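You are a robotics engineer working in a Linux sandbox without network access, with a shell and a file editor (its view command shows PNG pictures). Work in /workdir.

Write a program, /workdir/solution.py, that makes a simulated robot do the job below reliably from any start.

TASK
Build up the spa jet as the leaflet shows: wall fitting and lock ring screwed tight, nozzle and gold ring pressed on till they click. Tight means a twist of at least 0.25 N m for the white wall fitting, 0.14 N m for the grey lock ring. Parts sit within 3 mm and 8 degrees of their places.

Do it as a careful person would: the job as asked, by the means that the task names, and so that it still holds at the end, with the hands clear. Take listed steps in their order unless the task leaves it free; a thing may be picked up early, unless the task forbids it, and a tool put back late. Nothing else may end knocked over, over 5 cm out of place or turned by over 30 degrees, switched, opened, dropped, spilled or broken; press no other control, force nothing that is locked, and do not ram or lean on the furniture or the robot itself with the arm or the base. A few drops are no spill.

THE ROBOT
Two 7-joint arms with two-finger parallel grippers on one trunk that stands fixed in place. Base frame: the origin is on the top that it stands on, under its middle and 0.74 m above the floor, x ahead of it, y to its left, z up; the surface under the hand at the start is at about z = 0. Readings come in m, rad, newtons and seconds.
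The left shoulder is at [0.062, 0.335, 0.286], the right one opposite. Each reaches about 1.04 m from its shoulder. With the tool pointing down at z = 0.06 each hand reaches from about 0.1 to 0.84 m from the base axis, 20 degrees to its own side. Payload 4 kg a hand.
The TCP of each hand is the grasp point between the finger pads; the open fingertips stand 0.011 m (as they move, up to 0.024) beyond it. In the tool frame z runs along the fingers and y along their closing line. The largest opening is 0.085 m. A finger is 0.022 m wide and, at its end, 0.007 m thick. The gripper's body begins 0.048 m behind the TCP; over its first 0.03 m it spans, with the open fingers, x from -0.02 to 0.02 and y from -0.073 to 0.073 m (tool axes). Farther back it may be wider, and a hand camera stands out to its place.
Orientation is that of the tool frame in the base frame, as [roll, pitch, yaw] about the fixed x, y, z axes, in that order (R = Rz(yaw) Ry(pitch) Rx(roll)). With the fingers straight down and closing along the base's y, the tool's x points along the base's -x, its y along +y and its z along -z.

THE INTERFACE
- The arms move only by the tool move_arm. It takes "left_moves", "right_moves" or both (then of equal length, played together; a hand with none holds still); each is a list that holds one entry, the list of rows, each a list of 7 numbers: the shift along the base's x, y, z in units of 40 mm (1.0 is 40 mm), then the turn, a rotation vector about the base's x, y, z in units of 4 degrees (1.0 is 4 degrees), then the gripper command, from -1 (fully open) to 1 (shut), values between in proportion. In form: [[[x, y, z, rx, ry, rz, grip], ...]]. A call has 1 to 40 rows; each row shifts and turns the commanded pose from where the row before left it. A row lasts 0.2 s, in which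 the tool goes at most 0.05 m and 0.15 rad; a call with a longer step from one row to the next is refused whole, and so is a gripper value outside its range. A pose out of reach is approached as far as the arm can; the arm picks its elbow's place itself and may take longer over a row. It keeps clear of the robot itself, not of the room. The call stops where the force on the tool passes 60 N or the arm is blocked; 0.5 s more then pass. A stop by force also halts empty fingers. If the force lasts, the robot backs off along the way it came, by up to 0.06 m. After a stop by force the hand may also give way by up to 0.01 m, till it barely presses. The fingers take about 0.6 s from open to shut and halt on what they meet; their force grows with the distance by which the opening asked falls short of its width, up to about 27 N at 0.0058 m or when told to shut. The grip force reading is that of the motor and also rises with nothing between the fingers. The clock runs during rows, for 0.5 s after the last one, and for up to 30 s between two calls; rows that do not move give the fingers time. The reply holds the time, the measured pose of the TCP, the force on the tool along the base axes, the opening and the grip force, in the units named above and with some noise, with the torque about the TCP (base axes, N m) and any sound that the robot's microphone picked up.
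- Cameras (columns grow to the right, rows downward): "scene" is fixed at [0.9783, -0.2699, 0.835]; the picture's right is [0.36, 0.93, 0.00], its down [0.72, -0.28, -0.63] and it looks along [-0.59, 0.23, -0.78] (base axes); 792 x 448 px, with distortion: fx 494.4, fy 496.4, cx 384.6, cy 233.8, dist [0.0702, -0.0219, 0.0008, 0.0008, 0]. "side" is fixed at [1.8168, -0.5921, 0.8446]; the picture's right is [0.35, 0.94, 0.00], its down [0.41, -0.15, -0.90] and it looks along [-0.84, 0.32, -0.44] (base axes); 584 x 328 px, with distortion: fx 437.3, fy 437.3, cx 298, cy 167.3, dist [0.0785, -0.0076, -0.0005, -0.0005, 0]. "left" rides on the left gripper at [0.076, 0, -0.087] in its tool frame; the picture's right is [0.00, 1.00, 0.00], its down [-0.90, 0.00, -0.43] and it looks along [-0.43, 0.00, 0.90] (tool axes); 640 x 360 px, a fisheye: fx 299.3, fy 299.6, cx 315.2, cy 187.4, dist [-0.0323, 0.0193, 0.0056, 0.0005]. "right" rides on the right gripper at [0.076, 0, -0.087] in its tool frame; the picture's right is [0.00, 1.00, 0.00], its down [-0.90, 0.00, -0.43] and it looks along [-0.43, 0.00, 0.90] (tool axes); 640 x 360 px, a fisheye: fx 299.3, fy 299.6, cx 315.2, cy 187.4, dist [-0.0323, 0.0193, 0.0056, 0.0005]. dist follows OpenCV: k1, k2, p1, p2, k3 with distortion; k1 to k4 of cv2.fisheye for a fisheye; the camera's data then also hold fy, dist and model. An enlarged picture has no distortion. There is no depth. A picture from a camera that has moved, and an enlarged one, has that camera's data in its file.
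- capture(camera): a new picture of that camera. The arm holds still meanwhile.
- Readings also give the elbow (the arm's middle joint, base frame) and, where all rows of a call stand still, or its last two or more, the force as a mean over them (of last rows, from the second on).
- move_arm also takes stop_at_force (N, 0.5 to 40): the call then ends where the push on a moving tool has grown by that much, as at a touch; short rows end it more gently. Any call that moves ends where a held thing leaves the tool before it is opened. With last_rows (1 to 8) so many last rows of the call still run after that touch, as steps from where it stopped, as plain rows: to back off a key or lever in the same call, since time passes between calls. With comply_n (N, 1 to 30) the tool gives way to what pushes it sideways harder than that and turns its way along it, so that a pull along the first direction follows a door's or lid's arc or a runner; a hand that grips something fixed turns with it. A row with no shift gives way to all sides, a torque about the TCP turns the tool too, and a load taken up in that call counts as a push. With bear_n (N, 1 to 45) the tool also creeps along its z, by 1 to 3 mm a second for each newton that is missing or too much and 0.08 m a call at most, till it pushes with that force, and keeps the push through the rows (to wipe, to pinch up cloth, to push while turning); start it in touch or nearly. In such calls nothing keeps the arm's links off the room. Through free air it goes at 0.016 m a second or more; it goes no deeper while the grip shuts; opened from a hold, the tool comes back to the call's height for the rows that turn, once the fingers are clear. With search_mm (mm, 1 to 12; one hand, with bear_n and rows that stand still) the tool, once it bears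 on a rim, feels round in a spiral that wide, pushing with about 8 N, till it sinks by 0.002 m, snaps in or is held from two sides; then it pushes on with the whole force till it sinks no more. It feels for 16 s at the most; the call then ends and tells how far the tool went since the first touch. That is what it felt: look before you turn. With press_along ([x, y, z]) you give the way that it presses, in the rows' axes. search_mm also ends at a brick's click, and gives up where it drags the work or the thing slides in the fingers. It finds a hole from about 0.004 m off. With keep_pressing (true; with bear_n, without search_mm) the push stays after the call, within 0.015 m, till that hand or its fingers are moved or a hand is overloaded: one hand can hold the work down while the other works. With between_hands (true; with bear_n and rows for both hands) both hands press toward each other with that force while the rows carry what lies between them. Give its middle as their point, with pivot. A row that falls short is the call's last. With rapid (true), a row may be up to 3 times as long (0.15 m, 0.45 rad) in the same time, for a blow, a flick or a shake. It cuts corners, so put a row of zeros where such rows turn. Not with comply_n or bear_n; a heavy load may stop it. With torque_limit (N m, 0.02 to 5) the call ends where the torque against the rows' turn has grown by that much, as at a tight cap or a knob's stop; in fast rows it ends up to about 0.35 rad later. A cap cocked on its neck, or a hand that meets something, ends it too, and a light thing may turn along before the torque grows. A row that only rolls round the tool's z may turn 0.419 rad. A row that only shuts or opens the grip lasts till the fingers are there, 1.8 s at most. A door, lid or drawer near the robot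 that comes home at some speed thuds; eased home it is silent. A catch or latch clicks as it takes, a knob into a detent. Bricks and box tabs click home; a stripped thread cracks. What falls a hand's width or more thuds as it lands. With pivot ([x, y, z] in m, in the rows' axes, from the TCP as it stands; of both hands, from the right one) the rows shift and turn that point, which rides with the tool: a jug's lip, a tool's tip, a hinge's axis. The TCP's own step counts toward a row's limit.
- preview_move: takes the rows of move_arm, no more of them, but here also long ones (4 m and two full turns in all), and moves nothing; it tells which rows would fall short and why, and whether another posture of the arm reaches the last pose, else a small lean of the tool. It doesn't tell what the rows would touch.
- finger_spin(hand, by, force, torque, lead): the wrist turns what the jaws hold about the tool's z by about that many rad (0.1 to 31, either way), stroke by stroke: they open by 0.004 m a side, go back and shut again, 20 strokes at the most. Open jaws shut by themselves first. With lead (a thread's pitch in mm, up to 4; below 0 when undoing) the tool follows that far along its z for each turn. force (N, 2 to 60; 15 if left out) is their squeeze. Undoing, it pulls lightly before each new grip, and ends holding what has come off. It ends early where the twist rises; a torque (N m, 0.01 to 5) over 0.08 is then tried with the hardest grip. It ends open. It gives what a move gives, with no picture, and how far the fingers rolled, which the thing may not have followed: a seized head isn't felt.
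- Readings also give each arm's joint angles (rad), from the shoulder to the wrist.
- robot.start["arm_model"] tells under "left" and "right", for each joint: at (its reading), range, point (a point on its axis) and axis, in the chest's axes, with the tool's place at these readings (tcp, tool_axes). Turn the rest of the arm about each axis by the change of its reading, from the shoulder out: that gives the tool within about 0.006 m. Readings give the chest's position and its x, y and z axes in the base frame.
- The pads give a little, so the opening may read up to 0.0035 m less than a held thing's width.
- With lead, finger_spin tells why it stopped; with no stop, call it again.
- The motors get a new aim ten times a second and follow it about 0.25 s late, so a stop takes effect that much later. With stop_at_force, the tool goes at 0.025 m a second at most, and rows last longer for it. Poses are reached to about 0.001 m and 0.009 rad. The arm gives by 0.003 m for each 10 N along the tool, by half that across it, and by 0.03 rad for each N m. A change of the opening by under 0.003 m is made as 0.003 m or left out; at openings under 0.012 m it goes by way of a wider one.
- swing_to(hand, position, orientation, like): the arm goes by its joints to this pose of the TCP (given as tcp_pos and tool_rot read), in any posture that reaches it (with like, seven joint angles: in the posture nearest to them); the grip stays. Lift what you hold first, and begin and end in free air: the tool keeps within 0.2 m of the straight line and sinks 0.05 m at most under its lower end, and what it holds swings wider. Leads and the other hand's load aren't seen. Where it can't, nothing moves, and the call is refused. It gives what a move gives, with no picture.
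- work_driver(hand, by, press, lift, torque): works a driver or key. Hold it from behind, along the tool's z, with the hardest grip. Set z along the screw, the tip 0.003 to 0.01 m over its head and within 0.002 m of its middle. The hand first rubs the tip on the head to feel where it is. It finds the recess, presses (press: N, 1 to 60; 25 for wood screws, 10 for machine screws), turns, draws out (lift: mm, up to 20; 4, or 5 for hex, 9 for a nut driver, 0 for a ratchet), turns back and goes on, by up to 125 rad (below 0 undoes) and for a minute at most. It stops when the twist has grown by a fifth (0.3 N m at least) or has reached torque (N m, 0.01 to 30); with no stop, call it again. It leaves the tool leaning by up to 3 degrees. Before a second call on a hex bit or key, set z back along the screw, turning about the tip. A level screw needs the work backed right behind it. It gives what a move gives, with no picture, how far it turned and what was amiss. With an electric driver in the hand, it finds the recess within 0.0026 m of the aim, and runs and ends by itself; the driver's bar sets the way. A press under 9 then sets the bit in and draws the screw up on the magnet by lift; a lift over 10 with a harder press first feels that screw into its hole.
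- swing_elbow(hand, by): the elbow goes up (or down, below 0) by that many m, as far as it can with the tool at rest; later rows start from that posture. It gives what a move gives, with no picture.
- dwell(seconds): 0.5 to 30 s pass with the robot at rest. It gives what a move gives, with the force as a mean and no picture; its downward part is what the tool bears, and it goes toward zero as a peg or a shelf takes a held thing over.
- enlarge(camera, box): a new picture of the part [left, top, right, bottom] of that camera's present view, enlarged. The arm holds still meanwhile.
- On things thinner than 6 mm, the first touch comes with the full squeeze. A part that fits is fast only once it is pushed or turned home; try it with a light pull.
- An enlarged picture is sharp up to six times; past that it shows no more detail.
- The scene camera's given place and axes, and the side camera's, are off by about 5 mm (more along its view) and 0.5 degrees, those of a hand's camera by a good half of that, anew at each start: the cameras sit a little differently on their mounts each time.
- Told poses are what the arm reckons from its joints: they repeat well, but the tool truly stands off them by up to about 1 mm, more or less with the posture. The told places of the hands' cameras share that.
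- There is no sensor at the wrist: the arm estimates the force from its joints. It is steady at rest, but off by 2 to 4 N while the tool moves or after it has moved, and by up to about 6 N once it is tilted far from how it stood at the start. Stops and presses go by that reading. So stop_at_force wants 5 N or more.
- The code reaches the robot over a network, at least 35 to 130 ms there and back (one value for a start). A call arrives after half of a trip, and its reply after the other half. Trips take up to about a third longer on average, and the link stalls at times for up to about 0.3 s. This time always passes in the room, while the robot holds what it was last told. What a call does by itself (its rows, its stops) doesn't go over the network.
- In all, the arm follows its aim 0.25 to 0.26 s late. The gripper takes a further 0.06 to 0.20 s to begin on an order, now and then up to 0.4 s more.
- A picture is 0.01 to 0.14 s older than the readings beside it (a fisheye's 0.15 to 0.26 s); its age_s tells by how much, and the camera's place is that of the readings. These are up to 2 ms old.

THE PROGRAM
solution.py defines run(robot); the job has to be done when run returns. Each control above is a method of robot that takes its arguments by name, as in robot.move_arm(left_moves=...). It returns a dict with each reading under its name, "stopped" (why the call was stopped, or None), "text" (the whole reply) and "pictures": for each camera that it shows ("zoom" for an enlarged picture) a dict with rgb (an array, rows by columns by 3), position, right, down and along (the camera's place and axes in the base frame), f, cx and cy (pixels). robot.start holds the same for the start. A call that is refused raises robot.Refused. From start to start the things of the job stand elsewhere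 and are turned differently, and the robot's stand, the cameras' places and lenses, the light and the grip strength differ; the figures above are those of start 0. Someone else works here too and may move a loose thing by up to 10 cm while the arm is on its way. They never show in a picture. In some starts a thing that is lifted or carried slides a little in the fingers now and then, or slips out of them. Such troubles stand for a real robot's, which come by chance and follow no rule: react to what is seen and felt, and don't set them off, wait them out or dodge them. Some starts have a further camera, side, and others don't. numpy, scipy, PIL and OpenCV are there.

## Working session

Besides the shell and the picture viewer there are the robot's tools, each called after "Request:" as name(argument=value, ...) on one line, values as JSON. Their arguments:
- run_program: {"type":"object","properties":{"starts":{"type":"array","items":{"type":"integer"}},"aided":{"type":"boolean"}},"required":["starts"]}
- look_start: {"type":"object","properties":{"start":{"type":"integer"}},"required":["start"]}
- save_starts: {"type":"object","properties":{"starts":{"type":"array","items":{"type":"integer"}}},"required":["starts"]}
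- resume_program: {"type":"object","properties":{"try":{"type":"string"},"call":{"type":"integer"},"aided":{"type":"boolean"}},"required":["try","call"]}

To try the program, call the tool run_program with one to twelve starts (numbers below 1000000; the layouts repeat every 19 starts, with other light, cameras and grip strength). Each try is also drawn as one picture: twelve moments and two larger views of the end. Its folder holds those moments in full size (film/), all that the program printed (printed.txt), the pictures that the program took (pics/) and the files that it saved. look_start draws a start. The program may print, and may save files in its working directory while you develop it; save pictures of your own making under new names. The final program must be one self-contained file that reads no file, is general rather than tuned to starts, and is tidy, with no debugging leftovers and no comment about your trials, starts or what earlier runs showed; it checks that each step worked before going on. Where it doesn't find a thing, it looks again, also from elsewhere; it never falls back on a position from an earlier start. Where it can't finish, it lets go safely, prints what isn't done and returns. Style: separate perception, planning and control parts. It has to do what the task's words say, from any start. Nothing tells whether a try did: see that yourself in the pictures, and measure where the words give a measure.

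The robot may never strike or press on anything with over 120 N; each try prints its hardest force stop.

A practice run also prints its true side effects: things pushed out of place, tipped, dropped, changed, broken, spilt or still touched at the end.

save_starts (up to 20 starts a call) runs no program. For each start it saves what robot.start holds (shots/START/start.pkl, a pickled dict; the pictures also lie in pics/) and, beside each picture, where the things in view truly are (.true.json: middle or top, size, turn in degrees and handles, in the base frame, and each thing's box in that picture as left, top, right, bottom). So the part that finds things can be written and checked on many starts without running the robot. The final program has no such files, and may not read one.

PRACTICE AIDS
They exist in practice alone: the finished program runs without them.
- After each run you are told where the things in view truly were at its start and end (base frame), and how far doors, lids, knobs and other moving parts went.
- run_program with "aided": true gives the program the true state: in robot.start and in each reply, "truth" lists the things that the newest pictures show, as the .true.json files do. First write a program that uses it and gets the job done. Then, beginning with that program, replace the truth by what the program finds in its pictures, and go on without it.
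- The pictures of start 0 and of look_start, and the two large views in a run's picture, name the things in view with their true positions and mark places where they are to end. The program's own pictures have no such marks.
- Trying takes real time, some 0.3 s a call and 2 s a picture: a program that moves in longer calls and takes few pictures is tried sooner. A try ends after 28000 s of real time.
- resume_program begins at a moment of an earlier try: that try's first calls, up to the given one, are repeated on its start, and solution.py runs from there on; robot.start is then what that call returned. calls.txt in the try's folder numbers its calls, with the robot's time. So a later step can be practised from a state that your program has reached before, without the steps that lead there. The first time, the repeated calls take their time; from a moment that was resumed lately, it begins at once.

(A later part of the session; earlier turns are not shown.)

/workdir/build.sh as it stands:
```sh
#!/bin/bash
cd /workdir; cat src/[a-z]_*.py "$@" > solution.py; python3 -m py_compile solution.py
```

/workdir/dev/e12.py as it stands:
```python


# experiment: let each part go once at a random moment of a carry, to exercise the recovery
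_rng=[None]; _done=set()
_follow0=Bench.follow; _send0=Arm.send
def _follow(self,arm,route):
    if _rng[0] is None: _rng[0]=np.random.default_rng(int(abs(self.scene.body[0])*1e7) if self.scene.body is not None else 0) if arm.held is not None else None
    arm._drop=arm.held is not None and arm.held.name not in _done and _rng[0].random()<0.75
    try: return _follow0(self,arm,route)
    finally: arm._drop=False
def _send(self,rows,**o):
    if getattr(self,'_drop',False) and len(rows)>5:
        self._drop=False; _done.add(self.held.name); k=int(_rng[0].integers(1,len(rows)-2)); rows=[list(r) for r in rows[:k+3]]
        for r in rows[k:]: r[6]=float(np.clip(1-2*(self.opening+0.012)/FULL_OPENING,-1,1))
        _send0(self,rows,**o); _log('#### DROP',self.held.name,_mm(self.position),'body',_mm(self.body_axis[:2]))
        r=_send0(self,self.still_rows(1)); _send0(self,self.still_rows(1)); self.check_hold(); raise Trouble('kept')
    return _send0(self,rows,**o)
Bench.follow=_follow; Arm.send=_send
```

```bash
cd /workdir && cat src/d_planning.py
```

```text
# ======================================================================================
# Planning
# ======================================================================================

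WRIST_TO_TCP = 0.31
ROUTES_AT_ONCE = 48
PLAIN_POSTURES = np.array([[0, 0, 0, 1.3, 0, 1.3, roll] for roll in (2.4, -0.7)])


def winding(postures):
    """By how much shoulder or wrist have turned over, which leaves the arm little of its range."""
    return np.maximum(np.abs(postures[..., [0, 2, 4]]) - 1.7, 0).sum(-1) + np.maximum(-postures[..., 5], 0)


class Chain:
    """Kinematics of one arm, for many postures at once."""

    def __init__(self, start, hand):
        model = start["arm_model"][hand]
        origin, chest = np.array(start["chest position"]), np.array(start["chest axes"]).T
        self.zero = np.array(model["at"])
        self.low, self.high = np.array(model["range"]).T
        self.points = np.array(model["point"]) @ chest.T + origin
        self.axes = np.array([unit(chest @ axis) for axis in model["axis"]])
        self.tcp = chest @ model["tcp"] + origin
        self.tool = Rotation.from_matrix(chest @ np.array(model["tool_axes"]).T).as_matrix()
        self.cross = np.array([np.cross(np.eye(3), axis) for axis in self.axes])

    def forward(self, postures):
        """TCP, tool axes, joint points and joint axes."""
        angles = np.atleast_2d(postures) - self.zero
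        rotation, offset = np.tile(np.eye(3), (len(angles), 1, 1)), np.zeros((len(angles), 3))
        points, axes = [], []
        for point, axis, cross, angle in zip(self.points, self.axes, self.cross, angles.T[:, :, None, None]):
            points.append(rotation @ point + offset)
            axes.append(rotation @ axis)
            rotation = rotation @ (np.eye(3) + np.sin(angle) * cross + (1 - np.cos(angle)) * (cross @ cross))
            offset = points[-1] - rotation @ point
        return rotation @ self.tcp + offset, rotation @ self.tool, np.stack(points, 1), np.stack(axes, 1)

    def follow(self, postures, poses, rounds=3):
        """The postures that reach the poses with the least joint motion, and by how much they miss."""
        wanted = tool_axes(poses[:, 3], poses[:, 4])
        for remaining in range(rounds, -1, -1):
            tcp, tool, points, axes = self.forward(postures)
            error = np.hstack([poses[:, :3] - tcp, 0.15 * np.cross(tool, wanted, axis=1).sum(2)])
            if not remaining:
                return postures, np.linalg.norm(error, axis=1)
            jacobian = np.concatenate([np.cross(axes, tcp[:, None] - points), 0.3 * axes], 2)
            normal = jacobian.transpose(0, 2, 1) @ jacobian + 2e-4 * np.eye(6)
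            postures = postures + np.clip((jacobian @ np.linalg.solve(normal, error[..., None]))[..., 0], -0.4, 0.4)

    def limit_margin(self, postures):
        return np.minimum(postures - self.low, self.high - postures).min(-1)

    def link_balls(self, postures):
        """Balls (x, y, z, radius) that cover the arm from its shoulder to its wrist."""
        points = self.forward(postures)[2]
        share = np.linspace(0, 1, 7)[1:, None]
        upper = points[:, 1:2] + share * (points[:, 3:4] - points[:, 1:2])
        fore = points[:, 3:4] + share * (points[:, 5:6] - points[:, 3:4])
        centres = np.concatenate([upper, fore], 1)
        return np.concatenate([centres, np.full((*centres.shape[:2], 1), 0.062)], 2)

    def column_balls(self):
        x, y = self.points[0, :2]
        return np.array([[x, y, z, 0.055] for z in np.arange(0.0, 0.2, 0.03)]
                        + [[x, y, z, 0.066] for z in (0.22, 0.26, 0.3)])


def hand_balls(opening):
    """Balls that cover fingers, gripper, cameras and wrist, in the tool frame."""
    tip, half = fingertip_reach(opening), opening / 2
    balls = [[0.082, 0, -0.097, 0.024], [0.055, 0, -0.112, 0.014], [-0.048, 0, -0.095, 0.024],
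             [-0.048, 0, -0.12, 0.024], [0, 0, -0.09, 0.028], [0, 0, -0.122, 0.042]]
    balls += [[0, 0, z, 0.048] for z in (-0.16, -0.2, -0.24, -0.28)]
    for side in (-1, 1):
        for x in (-0.0075, 0.0075):
            balls += [[x, side * (half + 0.0035), tip - back, 0.0035] for back in (0.0035, 0.012, 0.022, 0.032)]
        balls += [[0, side * (half + 0.006), tip - back, 0.008] for back in (0.014, 0.026)]
        balls += [[0, side * (half + 0.012), tip - 0.048, 0.016], [0, side * 0.02, -0.068, 0.021],
                  [0, side * (0.04 + 0.4 * half), tip - 0.07, 0.018], [0, side * 0.05, -0.085, 0.02],
                  [0.058, side * 0.025, -0.15, 0.026]]
    return np.array(balls)


def carried(balls, poses):
    """Balls of the tool frame as they stand in the base frame at each of the poses."""
    centres = poses[:, None, :3] + balls[:, :3] @ tool_axes(poses[:, 3], poses[:, 4]).transpose(0, 2, 1)
    return np.concatenate([centres, np.broadcast_to(balls[:, 3:], (*centres.shape[:2], 1))], 2)


def room_above_table(balls, poses):
    return (carried(balls, poses)[..., 2] - balls[:, 3] - np.where(balls[:, 3] > 0.01, 0.004, 0)).min(1)


MAST_BALLS = np.array([[-0.18 * share, 0, 0.1 + 0.65 * share, 0.028] for share in np.linspace(0, 1, 20)]
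                      + [[0, 0, z, 0.05] for z in (0.01, 0.04, 0.07)]
                      + [[x, 0, 0.1, 0.034] for x in (-0.07, -0.035, 0.02, 0.05)] + [[-0.15, 0, 0.85, 0.1]])


def gap_to_balls(balls, others):
    flat = balls.reshape(-1, 4)
    squares = (flat[:, :3] ** 2).sum(1)[:, None] + (others[:, :3] ** 2).sum(1) - 2 * flat[:, :3] @ others[:, :3].T
    gaps = (np.sqrt(np.maximum(squares, 0)) - others[:, 3]).min(1) - flat[:, 3]
    return gaps.reshape(balls.shape[:-1])


@dataclass
class Route:
    """Tool poses to pass in straight lines, what speaks against them, and the number of the goal they lead to."""
    poses: np.ndarray
    cost: float
    choice: int


class Planner:
    """Chooses, among the ways to do a step, the one that keeps best clear of limits and obstacles."""

    def __init__(self, start, scene):
        self.chains = {hand: Chain(start, hand) for hand in HANDS}
        self.first_postures = {hand: np.array(start[f"{hand}_joint angles"]) for hand in HANDS}
        self.scene = scene

    def robot_balls(self, hand, posture, opening=FULL_OPENING):
        chain = self.chains[hand]
        tcp, tool = (value[0] for value in chain.forward(posture)[:2])
        in_tool = hand_balls(opening)
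        gripper = np.column_stack([tcp + in_tool[:, :3] @ tool.T, in_tool[:, 3]])
        return np.vstack([chain.column_balls(), chain.link_balls(posture)[0], gripper[in_tool[:, 3] > 0.007]])

    def hand_room(self, poses, balls, ignore):
        """Room that the hand has to spare among the things on the table, at each pose."""
        above_table = room_above_table(balls, poses)
        return np.where(above_table < 0, above_table, self.scene.room(carried(balls, poses), ignore).min(1))

    def robot_room(self, hand, postures, poses, balls, other):
        """Room to spare between the arm and the rest of the robot, the wall and the leaflet."""
        chain = self.chains[hand]
        links, gripper = chain.link_balls(postures), carried(balls[balls[:, 3] > 0.007], poses)
        fixed = np.vstack([MAST_BALLS, other])
        own = np.minimum(gap_to_balls(gripper, chain.column_balls()).min(1),
                         gap_to_balls(links[:, 8:], chain.column_balls()).min(1))
        upper_arm = np.linalg.norm(gripper[:, :, None, :3] - links[:, None, :3, :3], axis=3) - gripper[:, :, None, 3]
        robot = np.minimum.reduce([own, upper_arm.min((1, 2)) - 0.06, gap_to_balls(links, fixed).min(1),
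                                   gap_to_balls(gripper, fixed).min(1)])
        return np.minimum(robot - 0.008, self.scene.room_to_walls(links).min(1))

    def judge(self, hand, postures, poses, balls, other, ignore):
        """For postures at poses: the room to spare, the margin to the joints' limits, and how awkward they are."""
        near_things, near_robot = self.hand_room(poses, balls, ignore), self.robot_room(hand, postures, poses, balls, other)
        margins = self.chains[hand].limit_margin(postures)
        strains = (3 * np.maximum(0, 0.35 - margins) + np.maximum(0, 0.5 - postures[:, 3])
                   + np.maximum(0, 0.35 - np.abs(postures[:, 5]))
                   + 60 * np.maximum(0, 0.015 - near_things) + 20 * np.maximum(0, 0.05 - near_robot))
        return np.minimum(near_things, near_robot), margins, strains

    def awkwardness(self, poses, balls):
        """How awkward each pose is for the arm that it suits better; 4 if neither can take it."""
        least = np.full(len(poses), 4.0)
        for hand, other in (HANDS, HANDS[::-1]):
            fine = self.plausible(hand, poses[:, None], balls)
            if fine.any():
                postures, miss = self.chains[hand].follow(np.tile(self.first_postures[hand], (fine.sum(), 1)), poses[fine], 12)
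                rooms, margins, strains = self.judge(hand, postures, poses[fine], balls, self.chains[other].column_balls(), ())
                least[fine] = np.minimum(least[fine], np.where((miss < 0.002) & (rooms > 0) & (margins > 0.1), strains, 4))
        return least

    def trace(self, hand, posture, routes, balls, other, ignore=()):
        """Follows routes (route, corner, pose) as the arm would. Gives their costs.

        A route that begins too close to something or to a joint's limit passes if it gets no closer.
        """
        count = len(routes)
        alive, postures, costs = np.arange(count), np.tile(posture, (count, 1)), np.zeros(count)
        room, margin, _ = self.judge(hand, postures[:1], routes[:1, 0], balls, other, ignore)
        rooms, margins = np.full(count, room[0] - 0.002), np.full(count, margin[0] - 0.12)
        for corner in range(1, routes.shape[1]):
            legs = routes[:, corner] - routes[:, corner - 1]
            steps = math.ceil(np.abs(legs[alive] / [0.025, 0.025, 0.025, 0.2, 0.12]).max(initial=0.01))
            worst = np.zeros(count)
            least_room, least_margin = np.minimum(rooms - 0.001, 0), np.minimum(margins - 0.02, 0.08)
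            for share in np.linspace(0, 1, steps + 1)[1:]:
                if not len(alive):
                    break
                poses = routes[alive, corner - 1] + share * legs[alive]
                reached, miss = self.chains[hand].follow(postures[alive], poses)
                rooms[alive], margins[alive], strains = self.judge(hand, reached, poses, balls, other, ignore)
                jump = np.abs(reached - postures[alive]).max(1)
                worst[alive], postures[alive] = np.maximum(worst[alive], strains), reached
                alive = alive[(miss < 0.002) & (reached[:, 3] > 0.16) & (jump < 0.7)
                              & (margins > least_margin)[alive] & (rooms > least_room)[alive]]
            costs += worst / 2 + 0.6 * np.linalg.norm(legs[:, :3], axis=1) + 0.06 * np.abs(legs[:, 3:]).sum(1)
        costs += winding(postures)
        costs[np.setdiff1d(np.arange(count), alive)] = np.inf
        return costs

    def unwinding(self, hand, posture, poses, other):
        """Postures in short steps that lead to a plain one at one of the poses, well clear of everything; or None."""
        chain, poses = self.chains[hand], np.repeat(poses, len(PLAIN_POSTURES), axis=0)
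        ends, misses = chain.follow(np.resize(PLAIN_POSTURES, (len(poses), 7)), poses, 12)
        ends = ends[(misses < 0.002) & (winding(ends) == 0) & (chain.limit_margin(ends) > 0.3)]
        fixed, links = np.vstack([MAST_BALLS, other]), len(chain.column_balls())
        for end in sorted(ends, key=lambda end: np.abs(end - posture).sum()):
            balls = np.array([self.robot_balls(hand, step) for step in np.linspace(posture, end, 24)[1:]])
            moving, gripper = balls[:, links:], balls[:, links + 12:]
            if min(self.scene.room(moving).min(), (moving[..., 2] - moving[..., 3]).min(), gap_to_balls(moving, fixed).min(),
                   gap_to_balls(gripper, chain.column_balls()).min()) > 0.025:
                return np.linspace(posture, end, math.ceil(np.abs(end - posture).max() / 0.5) + 1)[1:]
        return None

    def stretch(self, hand, poses):
        """The line from the arm's shoulder to its wrist at each pose."""
        wrists = poses[..., :3] - WRIST_TO_TCP * tool_axes(poses[..., 3], poses[..., 4])[..., 2]
        return wrists - self.chains[hand].points[1]

    def plausible(self, hand, goals, balls, ignore=()):
        """Tells quickly which goals (a goal is a run of poses) are in reach and clear of the things."""
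        stretch = np.linalg.norm(self.stretch(hand, goals), axis=2)
        fine = (stretch.min(1) > 0.27) & (stretch.max(1) < 0.728)
        if fine.any():
            room = self.hand_room(goals[fine].reshape(-1, 5), balls, ignore)
            fine[fine] = room.reshape(-1, goals.shape[1]).min(1) > 0
        return fine

    def corners(self, hand, pose, goal, rise, bend):
        """A route's corners: it rises, crosses by way of a middle, and comes down on the goal's first pose."""
        height = min(max(pose[2], goal[0, 2], min(pose[2], goal[0, 2]) + rise), 0.2 + rise)
        leave, arrive = (shifted(end, max(height - end[2], 0) * UP) for end in (pose, goal[0]))
        between = np.array([leave, (leave + arrive) / 2 + bend, arrive])
        stretch = self.stretch(hand, between)
        length, ends = np.linalg.norm(stretch, axis=1), np.linalg.norm(self.stretch(hand, np.array([pose, goal[0]])), axis=1)
        allowed = np.clip(length, np.minimum(0.36, [ends[0], 1, ends[1]]), np.maximum(0.69, [ends[0], 0, ends[1]]))
        between[:, :3] += stretch * (allowed / length - 1)[:, None]
        return np.vstack([pose, between, goal])

    def best_route(self, hand, posture, pose, goals, balls, other, ignore=(), penalties=0.0):
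        """The cheapest route found from a pose to one of the goals, or None. Plain routes are tried first."""
        goals = np.array(goals, float)
        penalties = np.broadcast_to(penalties, len(goals))
        sense = -np.sign(self.chains[hand].forward(posture)[3][0, 6] @ tool_axes(*pose[3:])[:, 2])
        targets = []
        for choice in np.flatnonzero(self.plausible(hand, goals, balls, ignore)):
            for lap in (0, -2 * math.pi, 2 * math.pi):
                sweep = wrap(goals[choice, 0, 3] - pose[3]) + lap
                if abs(posture[6] + sense * sweep) < 4.4:
                    targets.append((choice, goals[choice] + [0, 0, 0, pose[3] + sweep - goals[choice, 0, 3], 0]))
        if not targets:
            return None
        targets.sort(key=lambda target: penalties[target[0]])
        chance, best = np.random.default_rng(0), None
        for attempt in range(8):
            if attempt < 2:
                batch = [(*target, 0.09 * attempt, 0) for target in targets[:ROUTES_AT_ONCE]]
            else:
                batch = [(*targets[int(len(targets) * chance.random() ** 2)], chance.uniform(0, 0.22),
                          chance.normal(0, [0.1, 0.1, 0.07, 0.5, 0.3])) for _ in range(ROUTES_AT_ONCE)]
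            options = np.array([self.corners(hand, pose, *entry[1:]) for entry in batch])
            costs = self.trace(hand, posture, options, balls, other, ignore) + penalties[[entry[0] for entry in batch]]
            index = costs.argmin()
            if costs[index] < (best.cost if best else np.inf):
                best = Route(options[index], costs[index], batch[index][0])
            if best and best.cost < penalties[targets[0][0]] + 1.0 + 0.5 * attempt:
                break
        return best


# ---- Grasps and set-downs ------------------------------------------------------------

# For each part: its width in the jaws, the height of its waist, and that of the fingertips when it is fitted.
HOLDS = {"nozzle": (0.012, 0.028, 0.027), "gasket": (0.008, 0.003, 0.0), "fitting": (0.0564, 0.0175, 0.0135),
         "seat": (0.0315, 0.009, 0.0125), "eyeball": (0.0138, 0.0173, 0.030), "lock": (0.049, 0.016, 0.008),
         "gold": (0.0575, 0.006, 0.002)}
GASKET_WALL = 0.0248
UPRIGHT = 20 * DEG
# The tilts, in degrees, that a part can be set down with on its way to standing upright.
HALFWAY_TILTS = {"nozzle": [90], "gasket": [], "fitting": [55, 121], "seat": [90], "eyeball": [103], "lock": [90],
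                 "gold": [58]}
YAWS = np.arange(24) * 15 * DEG
LEANS = np.array([0, -15, 15, -30, 30, -42, 42, -52, 52]) * DEG


@dataclass
class Grasp:
    """A tool pose round a part, the width that it finds and the opening that it comes with.

    The next tilt is what the part is to be set down with; None if it can go onto the body as it is held.
    """
    pose: np.ndarray
    width: float
    opening: float
    next_tilt: float = None
    penalty: float = 0.0


def opening_for(name):
    return 0.02 if name == "gasket" else 2 * SHAPES[name].radius + 0.012


def in_tool_at(thing, pose):
    axes = tool_axes(*pose[3:])
    return thing.moved(axes.T, -axes.T @ pose[:3])


def between_pads(thing, jaws):
    """A part as closing jaws leave it, midway between them; but the gasket, taken by its wall, stays."""
    if thing.name == "gasket":
        return thing
    closing_line = jaws.axes[:, 1]
    waist = thing.middle if abs(thing.axis @ closing_line) > 0.7 else thing.at(HOLDS[thing.name][1])
    return thing.shifted((jaws.tcp - waist) @ closing_line * closing_line)


def pads_over(point, floor, yaw, lean, width, side=0):
    """The pose at which the pads cover a point, with their lowest corner just clear of the floor under it."""
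    low_side = 0.008 * np.clip(lean / (30 * DEG), -1, 1)
    clear = floor + (0.0 if side else 0.0018) + (PAD_HALF_WIDTH - abs(low_side)) * abs(math.sin(lean))
    return pose_at([*point[:2], max(point[2] - 0.008, clear)], yaw, lean, [low_side, side * GASKET_WALL, fingertip_reach(width)])


def grasps_across(thing, yaw, lean, **more):
    """The grasp across a part's waist; for the gasket, the grasps on its wall to either side."""
    width, waist, tip_height = HOLDS[thing.name]
    sides = (-1, 1) if thing.name == "gasket" else (0,)
    if thing.tilt < UPRIGHT and lean == 0:
        poses = [pose_at(thing.at(tip_height), yaw, 0, [0, side * GASKET_WALL, fingertip_reach(width)]) for side in sides]
    else:
        width = 2 * thing.shape.radius if thing.name == "eyeball" else width
        poses = [pads_over(thing.at(waist), thing.bottom, yaw, lean, width, side) for side in sides]
    return [Grasp(pose, width, opening_for(thing.name), **more) for pose in poses]


def level_yaws(thing):
    """The yaws at which the jaws close square to a part's axis."""
    return YAWS if math.sin(thing.tilt) < 0.14 else thing.direction + np.array([0, math.pi])


def fitting_grasps(thing):
    """Grasps from straight above on an upright part."""
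    return [grasp for yaw in level_yaws(thing) for grasp in grasps_across(thing, yaw, 0)]


def righting_grasps(thing):
    """Leaning grasps that turn a part upright, or part of the way there.

    The gold ring can't stand on its rim, so it is let go just above the table, tilted so that it tips upright.
    """
    grasps, directions = [], YAWS if math.sin(thing.tilt) < 0.14 else [thing.direction]
    for next_tilt in np.array([0, *HALFWAY_TILTS[thing.name]]) * DEG:
        swing = thing.tilt - next_tilt
        if UPRIGHT <= swing < 125 * DEG:
            for direction, sense, offset in lattice(directions, [1, -1], np.array([0, 7, -7, 14, -14]) * DEG):
                grasps += grasps_across(thing, direction + (sense < 0) * math.pi, sense * (offset - swing / 2),
                                        next_tilt=next_tilt, penalty=5 * abs(offset) + 2 * next_tilt)
    gaps = [gap_at_release(thing, grasp) for grasp in grasps]
    return [replace(grasp, penalty=grasp.penalty + 800 * (gap - min(gaps))) for grasp, gap in zip(grasps, gaps)
            if gap < (0.028 if thing.name == "gold" else 0.004)]


def gap_at_release(thing, grasp):
    """How high over the table a part stays when it is set down from a grasp."""
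    held = in_tool_at(thing, grasp.pose)
    pose = set_down_pose(held, np.zeros(3), 0, grasp.next_tilt)
    return held.moved(tool_axes(*pose[3:]), pose[:3]).bottom


def useful_grasps(thing):
    return fitting_grasps(thing) if thing.tilt < UPRIGHT else righting_grasps(thing)


def fetching_grasps(thing):
    """Grasps with which a part can be brought to a better place as it lies."""
    return [grasp for lean in LEANS for yaw in level_yaws(thing)
            for grasp in grasps_across(thing, yaw, lean, next_tilt=thing.resting_tilt, penalty=4 * abs(lean))]


def endwise_grasps(thing):
    """Grasps on the two ends of a lying part."""
    length = thing.shape.height * math.sin(thing.tilt) + 0.002
    return [Grasp(pads_over(thing.middle, thing.bottom, thing.direction + side, lean, length), length, length + 0.012,
                  thing.resting_tilt, 4 * abs(lean))
            for lean in LEANS for side in (math.pi / 2, -math.pi / 2) if math.sin(thing.tilt) > 0.94]


def approach(grasp, thing):
    """The pose from which the jaws come down round a part, and the grasp's own."""
    tips = grasp.pose[2] - fingertip_reach(grasp.opening) * math.cos(grasp.pose[4])
    lift = max(thing.top - tips, 0) + 0.012 + PAD_HALF_WIDTH * abs(math.sin(grasp.pose[4]))
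    return [shifted(backed_off(grasp.pose, 0.01), lift * UP), shifted(grasp.pose, 0.002 * UP)]


def shoves(scene, thing):
    """Strokes of the closed fingertips that slide a part into the open, and what speaks against each.

    A stroke is three poses: over its beginning, at it, and at its end. It begins behind the part, or in the gasket.
    """
    inside, others = thing.name == "gasket" and thing.tilt < 50 * DEG, [thing.name]
    allowed, strokes, penalties = np.minimum(scene.room(thing.balls, others), 0) - 0.002, [], []
    for direction, length in lattice(scene.body[2] + YAWS, [0.04, 0.08]):
        way = heading(direction)
        passed = thing.balls + np.linspace(0, length, 9)[:, None, None] * [*way, 0]
        goal = (thing.middle + length * way)[:2]
        if (scene.room(passed, others) < allowed).any() or (np.abs(scene.table - goal) < 0.07).any():
            continue
        room = min(scene.room(np.array([*goal, 0, thing.spread]), others), 0.04)
        behind = 0.0 if inside else ((thing.middle - thing.balls[:, :3]) @ way).max() + 0.016
        highest = thing.middle[2] - GASKET_WALL * (thing.axis @ way) + 0.001 if inside else thing.top - 0.003
        for height, yaw, lean in lattice(np.arange(thing.bottom + 0.002, highest, 0.003), scene.body[2] + YAWS[::2], LEANS):
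            if inside or math.sin(lean) * math.cos(yaw - direction) > -0.1:
                begin = pose_at([*(thing.middle - behind * way)[:2], height], yaw, lean, [0, 0, fingertip_reach(0.0)])
                strokes.append([shifted(begin, (thing.top + 0.015 - height) * UP), begin, shifted(begin, (length + 0.01) * way)])
                penalties.append(2 * abs(lean) + 10 * length + 100 * (0.04 - room + max(height - thing.middle[2], 0)))
    return np.reshape(strokes, (-1, 3, 5)), np.array(penalties)


def upright_lean(held):
    """The lean of the tool at which a held part (given in the tool frame) stands upright."""
    return math.atan2(-held.axis[0], -held.axis[2])


def free_spots(scene, shoulders, count=8):
    """Places on the table with much room round them, where a hand can work from straight above."""
    spots = on_table(scene.table, 0.025, border=0.12)
    balls = np.column_stack([spots[:, :2], np.zeros((len(spots), 2))])
    room = np.minimum(scene.room(balls), gap_to_balls(balls, np.vstack([MAST_BALLS, [[*at[:2], 0, 0.1] for at in shoulders]])))
    distances = np.array([np.linalg.norm(spots[:, :2] - at[:2], axis=1) for at in shoulders])
    worth = np.minimum(room, 0.1) - 0.5 * np.maximum(np.abs(distances - 0.45).min(0) - 0.06, 0) \
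        - 0.05 * np.linalg.norm(spots[:, :2] - scene.body[:2], axis=1)
    chosen = []
    while len(chosen) < count and worth.max() > 0:
        chosen.append(spots[worth.argmax()])
        worth[np.linalg.norm(spots - chosen[-1], axis=1) < 0.09] = 0
    return chosen


def set_down_pose(held, spot, yaw, tilt):
    """The tool pose at which a held part rests on a spot with a tilt, or is as low as the hand allows."""
    if abs(held.axis[1]) > 0.7:
        lean = math.atan2(-held.middle[0], 0.016)
    else:
        lean = min((wrap(upright_lean(held) - sense * tilt) for sense in (1, -1)), key=abs)
    thing = held.moved(tool_axes(yaw, lean), np.zeros(3))
    room = room_above_table(hand_balls(opening_for(held.name)), np.array([[0, 0, 0, yaw, lean]]))[0]
    return np.array([*(spot[:2] - thing.middle[:2]), max(-thing.bottom, 0.001 - room), yaw, lean])


def set_down_choices(planner, held, tilt):
    """Spots and yaws for setting down a held part, with how awkward each leaves it for the next grasp."""
    spots = free_spots(planner.scene, [chain.points[1] for chain in planner.chains.values()])
    choices, penalties = [(spot, yaw) for spot in spots for yaw in YAWS], []
    model = resting(held.name, np.zeros(3), tilt, 0.0)
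    grasps = useful_grasps(model) or fetching_grasps(model)
    poses, extras = np.array([grasp.pose for grasp in grasps]), np.array([grasp.penalty for grasp in grasps])
    lying = math.sin(tilt) > 0.14
    for spot in spots:
        places = [[*spot[:2], held.moved(tool_axes(*set_down_pose(held, spot, yaw, tilt)[3:]), 0).direction]
                  for yaw in (YAWS if lying else YAWS[:1])]
        next_poses = np.concatenate([placed(poses, places), poses[:, 3:] + np.array(places)[:, None, 2:] * [1, 0]], axis=2)
        strains = planner.awkwardness(next_poses.reshape(-1, 5), hand_balls(grasps[0].opening)).reshape(len(places), -1)
        penalties += list(np.broadcast_to((strains + extras).min(1), len(YAWS)))
    return choices, np.array(penalties)
```

```bash
cd /workdir && cat src/e_control.py; cat dev/hook.py dev/verdict.py; ./build.sh dev/hook.py dev/e12.py
```

```text
# ======================================================================================
# Control
# ======================================================================================

JAW_STEP = 0.0032
PARKING = ((0.42, 0.3, 0.78, 65), (0.52, 0.3, 0.72, 65), (0.42, 0.36, 0.7, 50), (0.55, 0.36, 0.68, 80))


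class Arm:
    """Moves one arm through tool poses, takes its camera's pictures and keeps its newest readings."""

    def __init__(self, robot, hand, readings):
        self.robot, self.hand, self.readings = robot, hand, readings
        self.grip, self.mount, self.parked = -1.0, np.zeros(6), False
        self.held = self.held_quality = self.dropped = self.body_axis = None
        self.sounds = ""

    def read(self, name):
        return np.array(self.readings[f"{self.hand}_{name}"])

    @property
    def position(self):
        return self.read("tcp_pos")

    @property
    def axes(self):
        return Rotation.from_euler("xyz", self.read("tool_rot")).as_matrix()

    @property
    def pose(self):
        axes = self.axes
        yaw = math.atan2(-axes[0, 1], axes[1, 1])
        return np.array([*self.position, yaw, math.atan2(axes[:, 2] @ heading(yaw), -axes[2, 2])])

    @property
    def posture(self):
        return self.read("joint angles")

    @property
    def opening(self):
        return float(self.read("gripper_width"))

    @property
    def tip_height(self):
        return self.position[2] + fingertip_reach(self.opening) * self.axes[2, 2]

    def call(self, control, **arguments):
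        try:
            reply = getattr(self.robot, control)(**arguments)
        except self.robot.Refused as refusal:
            raise Trouble(f"{control} was refused: {refusal}") from None
        self.readings.update({key: value for key, value in reply.items() if key.startswith(HANDS)})
        self.sounds += f" {reply.get('heard', '')}"
        return reply

    def send(self, rows, **options):
        return self.call("move_arm", **{f"{self.hand}_moves": [np.array(rows, float).tolist()]}, **options)

    def still_rows(self, count):
        return count * [[0, 0, 0, 0, 0, 0, self.grip]]

    def rows_through(self, poses, speed):
        """Rows that lead from where the tool is through the poses, turning the short way, at a speed in m/s."""
        rows, position, axes, last = [], self.position, self.axes, self.pose
        for pose in poses:
            leg = np.append(pose[:3] - last[:3], wrap(pose[3:] - last[3:]))
            count = math.ceil(max(np.linalg.norm(leg[:3]) / (0.2 * speed), math.hypot(*leg[3:]) / 0.135))
            if np.abs(leg).max() < 1e-4 and rows:
                continue
            for share in np.linspace(0, 1, max(count, 1) + 1)[1:]:
                step = last + share * leg
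                step_axes = tool_axes(*step[3:])
                rotation = Rotation.from_matrix(step_axes @ axes.T).as_rotvec()
                rows.append([*((step[:3] - position) / 0.04), *(rotation / (4 * DEG)), self.grip])
                position, axes = step[:3], step_axes
            last = pose
        return rows

    def move(self, *poses, speed=0.2, settle=1, **options):
        """Goes through the poses. Tells whether it ended on a touch that was asked for."""
        self.parked = False
        for _ in range(3):
            rows = self.rows_through(poses, speed) + self.still_rows(settle)
            for first in range(0, len(rows), 40):
                stopped = self.send(rows[first:first + 40], **options)["stopped"]
                if stopped and "left the tool" in stopped:
                    self.send(self.still_rows(2))
                    self.check_hold()
                    break
                self.check_hold()
                if stopped and "stop_at_force" in options:
                    return True
                if stopped:
                    raise Trouble(stopped)
            poses, miss = poses[-1:], np.linalg.norm(self.position - poses[-1][:3])
            if miss < 0.004 or "stop_at_force" in options:
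                return False
            if miss > 0.03:
                break
        raise Trouble(f"the {self.hand} arm fell short")

    def move_exactly(self, pose, tolerance=0.3 * MM):
        for _ in range(4):
            self.move(pose, speed=0.06)
            if np.linalg.norm((self.position - pose[:3]) * [1, 1, 0.5]) < tolerance:
                break

    def feel_down(self, distance, force=5):
        """Goes slowly down till it touches, by the distance at most. Tells whether it touched."""
        return self.move(shifted(self.pose, -distance * UP), speed=0.008, settle=0, stop_at_force=force)

    def push_down(self, force):
        """Pushes on what is just under the tool with up to a force, and takes the strain off again."""
        depth = 0.008 + force * ARM_GIVE
        aim = self.position[2] - depth
        if not self.feel_down(depth, force):
            self.send([[0, 0, (self.position[2] - aim) / 0.04, 0, 0, 0, self.grip]])

    def rise_to(self, height, speed=0.08):
        """Goes straight up till the fingertips are at a height."""
        if height > self.tip_height:
            self.move(shifted(self.pose, (height - self.tip_height) * UP), speed=speed, settle=2)

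    def set_opening(self, opening):
        self.grip = float(np.clip(1 - 2 * opening / FULL_OPENING, -1, 1))
        self.held = None
        self.send(self.still_rows(1))

    def ease_jaws(self, first, last):
        """Goes from one opening to another in small steps, so that the pads don't flick a light part away."""
        for opening in np.linspace(first, last, int(abs(last - first) / JAW_STEP) + 1)[1:]:
            self.set_opening(opening)

    def release(self, opening):
        """Takes the squeeze off bit by bit, and opens the jaws."""
        if self.grip == 1 and self.opening > 0.003:
            self.ease_jaws(self.opening - 0.0076, min(opening, self.opening + 0.0054))
        self.set_opening(opening)

    def check_hold(self):
        if self.held is not None and self.opening < 0.003:
            self.dropped, self.held = self.in_base(self.held), None
            raise Trouble(f"the {self.dropped.name} slipped out of the fingers")

    def in_tool(self, thing):
        return thing.moved(self.axes.T, -self.axes.T @ self.position)

    def in_base(self, thing):
        return thing.moved(self.axes, self.position)

    @property
    def jaws(self):
        return Jaws(self.position, self.axes, self.opening)

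    def enlarged(self, point, radius):
        """An enlarged picture of what lies within the radius of a point."""
        camera = dict(self.robot.start["pictures"][self.hand])
        right, down, along = (self.axes @ CAMERA_AXES).T
        camera.update(position=self.position + self.axes @ CAMERA_IN_TOOL, right=right, down=down, along=along)
        view = View(camera, self.mount)
        half = max(45.0, radius * view.pixels_per_metre(point))
        centre = np.clip(view.project(point), 30, view.size - 30)
        box = [*np.maximum(centre - half, 0), *np.minimum(centre + half, view.size)]
        return self.call("enlarge", camera=self.hand, box=[int(edge) for edge in box])["pictures"]["zoom"]

    def gauge(self, point, radius, others=()):
        return Gauge(View(self.enlarged(point, radius), self.mount), self.jaws, others)


class Bench:
    """Both arms at the table. One works at a time, and the other waits high up on its own side."""

    def __init__(self, robot):
        readings = dict(robot.start)
        self.robot, self.scene = robot, Scene()
        self.planner = Planner(robot.start, self.scene)
        self.arms = [Arm(robot, hand, readings) for hand in HANDS]

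    def other(self, arm):
        return self.arms[1 - self.arms.index(arm)]

    @property
    def calibrated(self):
        return [arm for arm in self.arms if arm.body_axis is not None]

    def balls_of(self, arm):
        return self.planner.robot_balls(arm.hand, arm.posture, arm.opening)

    def view(self, picture, arm=None):
        """A picture with its kinds of surface told apart."""
        robot = np.vstack([MAST_BALLS, *map(self.balls_of, self.arms)])
        return View(picture, arm.mount).classify(robot, arm.jaws) if arm else View(picture).classify(robot)

    def picture(self, camera):
        return self.robot.capture(camera=camera)["pictures"][camera]

    def capture(self, arm=None):
        return self.view(self.picture(arm.hand if arm else "scene"), arm)

    def route(self, arm, goals, ignore=(), penalties=0.0, opening=None, alone=False):
        balls = hand_balls(arm.opening if opening is None else opening)
        if arm.held is not None:
            balls = np.vstack([balls, arm.held.balls])
        other = self.other(arm)
        in_the_way = self.planner.chains[other.hand].column_balls() if alone else self.balls_of(other)
        return self.planner.best_route(arm.hand, arm.posture, arm.pose, goals, balls, in_the_way, ignore, penalties)

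    def follow(self, arm, route):
        """Goes as far as the goal's first pose, and gives all the goal's poses."""
        legs = zip(route.poses[:4], route.poses[1:5])
        poses = [pose for start, end in legs for pose in ([(start + end) / 2, end] if abs(end[3] - start[3]) > 3 else [end])]
        arm.move(*poses, speed=0.2 if arm.held is None else 0.15, settle=2)
        return route.poses[4:]

    def park(self, arm):
        """Takes an arm out of the way, and leaves it in a plain posture."""
        if arm.parked:
            return
        side = 1 if arm.hand == "left" else -1
        poses = np.array([[x, side * y, z, side * yaw * DEG, (lean if yaw < 90 else -lean) * DEG]
                          for x, y, z, lean in PARKING for yaw in (0, 25, -25, 130, 155, 180, 205)])
        route = self.route(arm, poses[:, None])
        if route is not None:
            self.follow(arm, route)
        unwound = (route is None or winding(arm.posture) > 0) and self.unwind(arm, poses)
        if route is None and not unwound:
            raise OutOfReach(f"the {arm.hand} arm can't get out of the way")
        arm.parked = True

    def swing(self, arm, posture):
        """Swings an arm to the tool pose of a posture. Tells whether the robot has taken that very posture."""
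        position, axes = (value[0] for value in self.planner.chains[arm.hand].forward(posture)[:2])
        stopped = arm.call("swing_to", hand=arm.hand, position=position.tolist(), like=posture.tolist(),
                           orientation=Rotation.from_matrix(axes).as_euler("xyz").tolist())["stopped"]
        if stopped:
            raise Trouble(stopped)
        return np.abs(arm.posture - posture).max() < 0.5

    def unwind(self, arm, poses):
        """Swings an arm into a plain posture at one of the poses. Tells whether it got there.

        The steps are short, so that the robot has little reason to pick a way of its own.
        """
        for _ in range(3):
            steps = self.planner.unwinding(arm.hand, arm.posture, poses, self.balls_of(self.other(arm)))
            if steps is None:
                break
            if all(self.swing(arm, posture) for posture in steps):
                return True
        return False

    def go(self, arms, goals, opening=None, **options):
        """Takes the best placed of the arms to one of the goals. Gives that arm, the goal's poses and its number."""
        for arm in arms:
            if (opening or 0) > arm.opening + 0.002 and self.planner.hand_room(arm.pose[None], hand_balls(opening), ())[0] < 0:
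                self.park(arm)
        if len(arms) > 1:
            routes = {arm: self.route(arm, goals, opening=opening, alone=not self.other(arm).parked, **options) for arm in arms}
            arms = sorted((arm for arm in arms if routes[arm]), key=lambda arm: routes[arm].cost + 0.3 * arm.parked)
        for arm in arms:
            self.park(self.other(arm))
            route = self.route(arm, goals, opening=opening, **options)
            if route is not None:
                if arm.held is None and opening is not None and abs(opening - arm.opening) > 0.002:
                    arm.set_opening(opening)
                return arm, self.follow(arm, route), route.choice
        raise OutOfReach("there is no safe route")


# ---- dev hook: logging only
import pickle,time,traceback,functools
_L=open('log.txt','w'); _S=dict(t=0,truth={},n=0,calls=0,depth=0); _PICS=[]
_N={'black gasket':'gasket','red ball seat':'seat','silver eyeball':'eyeball','blue nozzle':'nozzle','white wall fitting':'fitting','grey lock ring':'lock','gold face ring':'gold'}
def _log(*a): print(f"{_S['t']:6.1f} #{_S['calls']}",*a,file=_L,flush=True)
def _mm(v): return '['+' '.join(f'{x*1e3:.1f}' for x in v)+']'
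def _th(t):
    if t is None: return 'None'
    T=_S['truth'].get(t.name); s=f"{t.name} foot{_mm(t.foot)} tilt{t.tilt/DEG:.1f}"
    return s+(f" err{_mm(t.middle-T['centre'])} ttilt{T['tilt']}" if T else '')
class _R:
    def __init__(s,r): s._r=r; s.start=r.start; s.Refused=r.Refused
    def __getattr__(s,k):
        f=getattr(s._r,k)
        def g(**a):
            r=f(**a); _S['calls']+=1; _S['t']=r.get('time_s',_S['t'])
            if k in('capture','enlarge'): _S['truth']={_N.get(t['name']):t for t in r.get('truth',[])}
            ex={x:v for x,v in r.items() if not x.startswith(('left_','right_','chest')) and x not in('text','truth','pictures','time_s','stopped','arm_model','taken') and 'joints allow' not in x and not x.startswith(('hardest','stops so')) and not x.startswith('stopped') and k not in('capture','enlarge')}
            opt={x:round(v,2) for x,v in a.items() if x in('bear_n','search_mm','torque','by') or x=='stop_at_force' and v>10}
            if ex or opt or (r.get('stopped') and 'changed by as much' not in r['stopped']):
                h='left' if 'left_moves' in a or a.get('hand')=='left' else 'right'
                _log('    ',k,opt,'p',_mm(r[h+'_tcp_pos']),'F',r.get(h+'_contact_force'),'w',r[h+'_gripper_width'],('touch' if 'changed by as much' in (r.get('stopped') or '') else r.get('stopped') or '')[:140],ex)
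            return r
        return g
def _wrap(cls,name,after=None,before=None):
    f=getattr(cls,name)
    @functools.wraps(f)
    def g(self,*a,**k):
        if before: _log(name,before(self,*a,**k))
        try: r=f(self,*a,**k)
        except Trouble as e:
            if not hasattr(e,'seen'): e.seen=1; _log('  !!',name,type(e).__name__,e)
            raise
        if after: _log(' ',name,after(self,r,*a,**k))
        return r
    setattr(cls,name,g)
def _keep(g,r,tag):
    import os
    os.makedirs('g',exist_ok=True)
    if not hasattr(g,'_id'): _S['n']+=1; g._id=_S['n']; cv2.imwrite(f"g/{g._id}.jpg",g.view.rgb[...,::-1],[1,95])
    v=g.view; _PICS.append(dict(id=g._id,t=_S['t'],eye=v.eye,axes=v.axes,focal=v.focal,centre=v.centre,jaws=(g.jaws.tcp,g.jaws.axes,g.jaws.opening),others=[(o.name,o.foot,o.axis) for o in g.others],thing=(r[0].name,r[0].foot,r[0].axis),q=r[1],tag=tag)); return f"g{g._id}/{len(_PICS)-1}"
_in=[0]
_m0=Gauge.measure; _s0=Gauge.settle
def _measure(self,*a,**k):
    _in[0]+=1; r=_m0(self,*a,**k); _in[0]-=1; tag=_keep(self,r,'m')
    if r[0].name!='body' or r[1]<0.7: _log('   measure',tag,_th(r[0]),f'q{r[1]:.2f}')
    return r
def _settle(self,*a,**k):
    r=_s0(self,*a,**k)
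    if not _in[0]:
        import sys; c=sys._getframe(1).f_code.co_name
        tag=_keep(self,r,'s')
        if c!='<genexpr>': _log('   settle',tag,_th(r[0]),f'q{r[1]:.2f}','moved',_mm(r[0].foot-a[0].foot))
    return r
_c0=Gauge.choose
def _choose(self,*a,**k):
    _in[0]+=1; r=_c0(self,*a,**k); _in[0]-=1; tag=_keep(self,r,'c')
    _log(f'   choose{len(a[0])}',tag,_th(r[0]),f'q{r[1]:.2f}','moved',_mm(r[0].foot-a[0][0].foot))
    return r
Gauge.measure=_measure; Gauge.choose=_choose
_wrap(Finder,'survey',lambda s,r:f"body{np.round(s.scene.body,3)} "+' '.join(n+_mm(t.middle[:2]) for n,t in s.scene.things.items()))
_wrap(Finder,'overview',lambda s,r:len(r))
_wrap(Finder,'calibrate',lambda s,r,a:f"{a.hand} {_mm(a.mount)} {_mm(a.body_axis)}")
_wrap(Finder,'hover',lambda s,r,p,d,y:f"{r.hand} {_mm(p[:2])} {d} yaw{r.pose[3]/DEG:.0f} lean{r.pose[4]/DEG:.0f}")
_wrap(Finder,'locate'); _wrap(Bench,'park'); _wrap(Arm,'move'); _wrap(Handler,'confirm')
_wrap(Handler,'pick',lambda s,r,t:f"{r[0].hand} yaw{r[1].pose[3]/DEG:.0f} lean{r[1].pose[4]/DEG:.0f} w{r[0].opening*1e3:.1f} held{_mm(r[0].held.foot)} lean_up{upright_lean(r[0].held)/DEG:.1f}")
_wrap(Handler,'set_down',lambda s,r,a,t=0:f"{_mm(a.position)} yaw{a.pose[3]/DEG:.0f} lean{a.pose[4]/DEG:.0f}")
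_wrap(Arm,'feel_down',lambda s,r,*a,**k:f"touch={r} "+(f"foot{_mm(s.in_base(s.held).foot)}" if s.held else f"tips{(s.position[2]-fingertip_reach(s.opening))*1e3:.1f}"))
_wrap(Builder,'add',None,lambda s,n:'=========== '+n)
_wrap(Builder,'insert',lambda s,r,a:f"axis{_mm(a.body_axis)} q{np.round(a.posture,1)}")
_wrap(Bench,'unwind',lambda s,r,a,p:f"{a.hand} {r} {np.round(a.posture,1)}",lambda s,a,p:f"{a.hand} {np.round(a.posture,1)}")
_b0=Planner.best_route
def _best(self,*a):
    r=_b0(self,*a)
    if r is None and len(a[4])>len(hand_balls(0.05)): _S['n']+=1; pickle.dump((a,{k:v for k,v in vars(self.scene).items() if k not in('things','stack')},[(t.name,t.foot,t.axis,t.doubt) for t in self.scene.things.values()],[(t.name,t.foot) for t in self.scene.stack]),open(f"noroute{_S['n']}.pkl",'wb'))
    return r
Planner.best_route=_best
_wrap(Builder,'look_on_body',lambda s,r,*a,**k:f"{r[0].hand} {_th(r[1])}")
for _n in('centre','press','screw','align'): _wrap(Builder,_n)
_wrap(Handler,'grip'); _wrap(Arm,'check_hold')
_run=run
def run(robot):
    try: _run(_R(robot))
    except Exception: _log('CRASH',traceback.format_exc()[-700:]); print('CRASH')
    _log('END'); pickle.dump(_PICS,open('fits.pkl','wb'))
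"""python3 dev/verdict.py RUNNO: per run: setbacks and drops"""
import sys,glob,re
for d in sorted(glob.glob(f'/workdir/runs/{sys.argv[1]}_*')):
    out=[]
    for l in open(d+'/log.txt'):
        if '=======' in l: out.append('|'+l.split()[-1][:3])
        elif 'DROP' in l: out.append('DROP')
        elif '!!' in l and 'slipped' in l: out.append('slip')
        elif '!!' in l: out.append('['+l.split()[1]+' '+' '.join(l.split()[5:]).replace('the ','')[:38]+']')
        elif 'overview' in l: out.append('ov')
        elif 'CRASH' in l: out.append('CRASH')
    print(d.split('/')[-1],' '.join(out[1:]))
```

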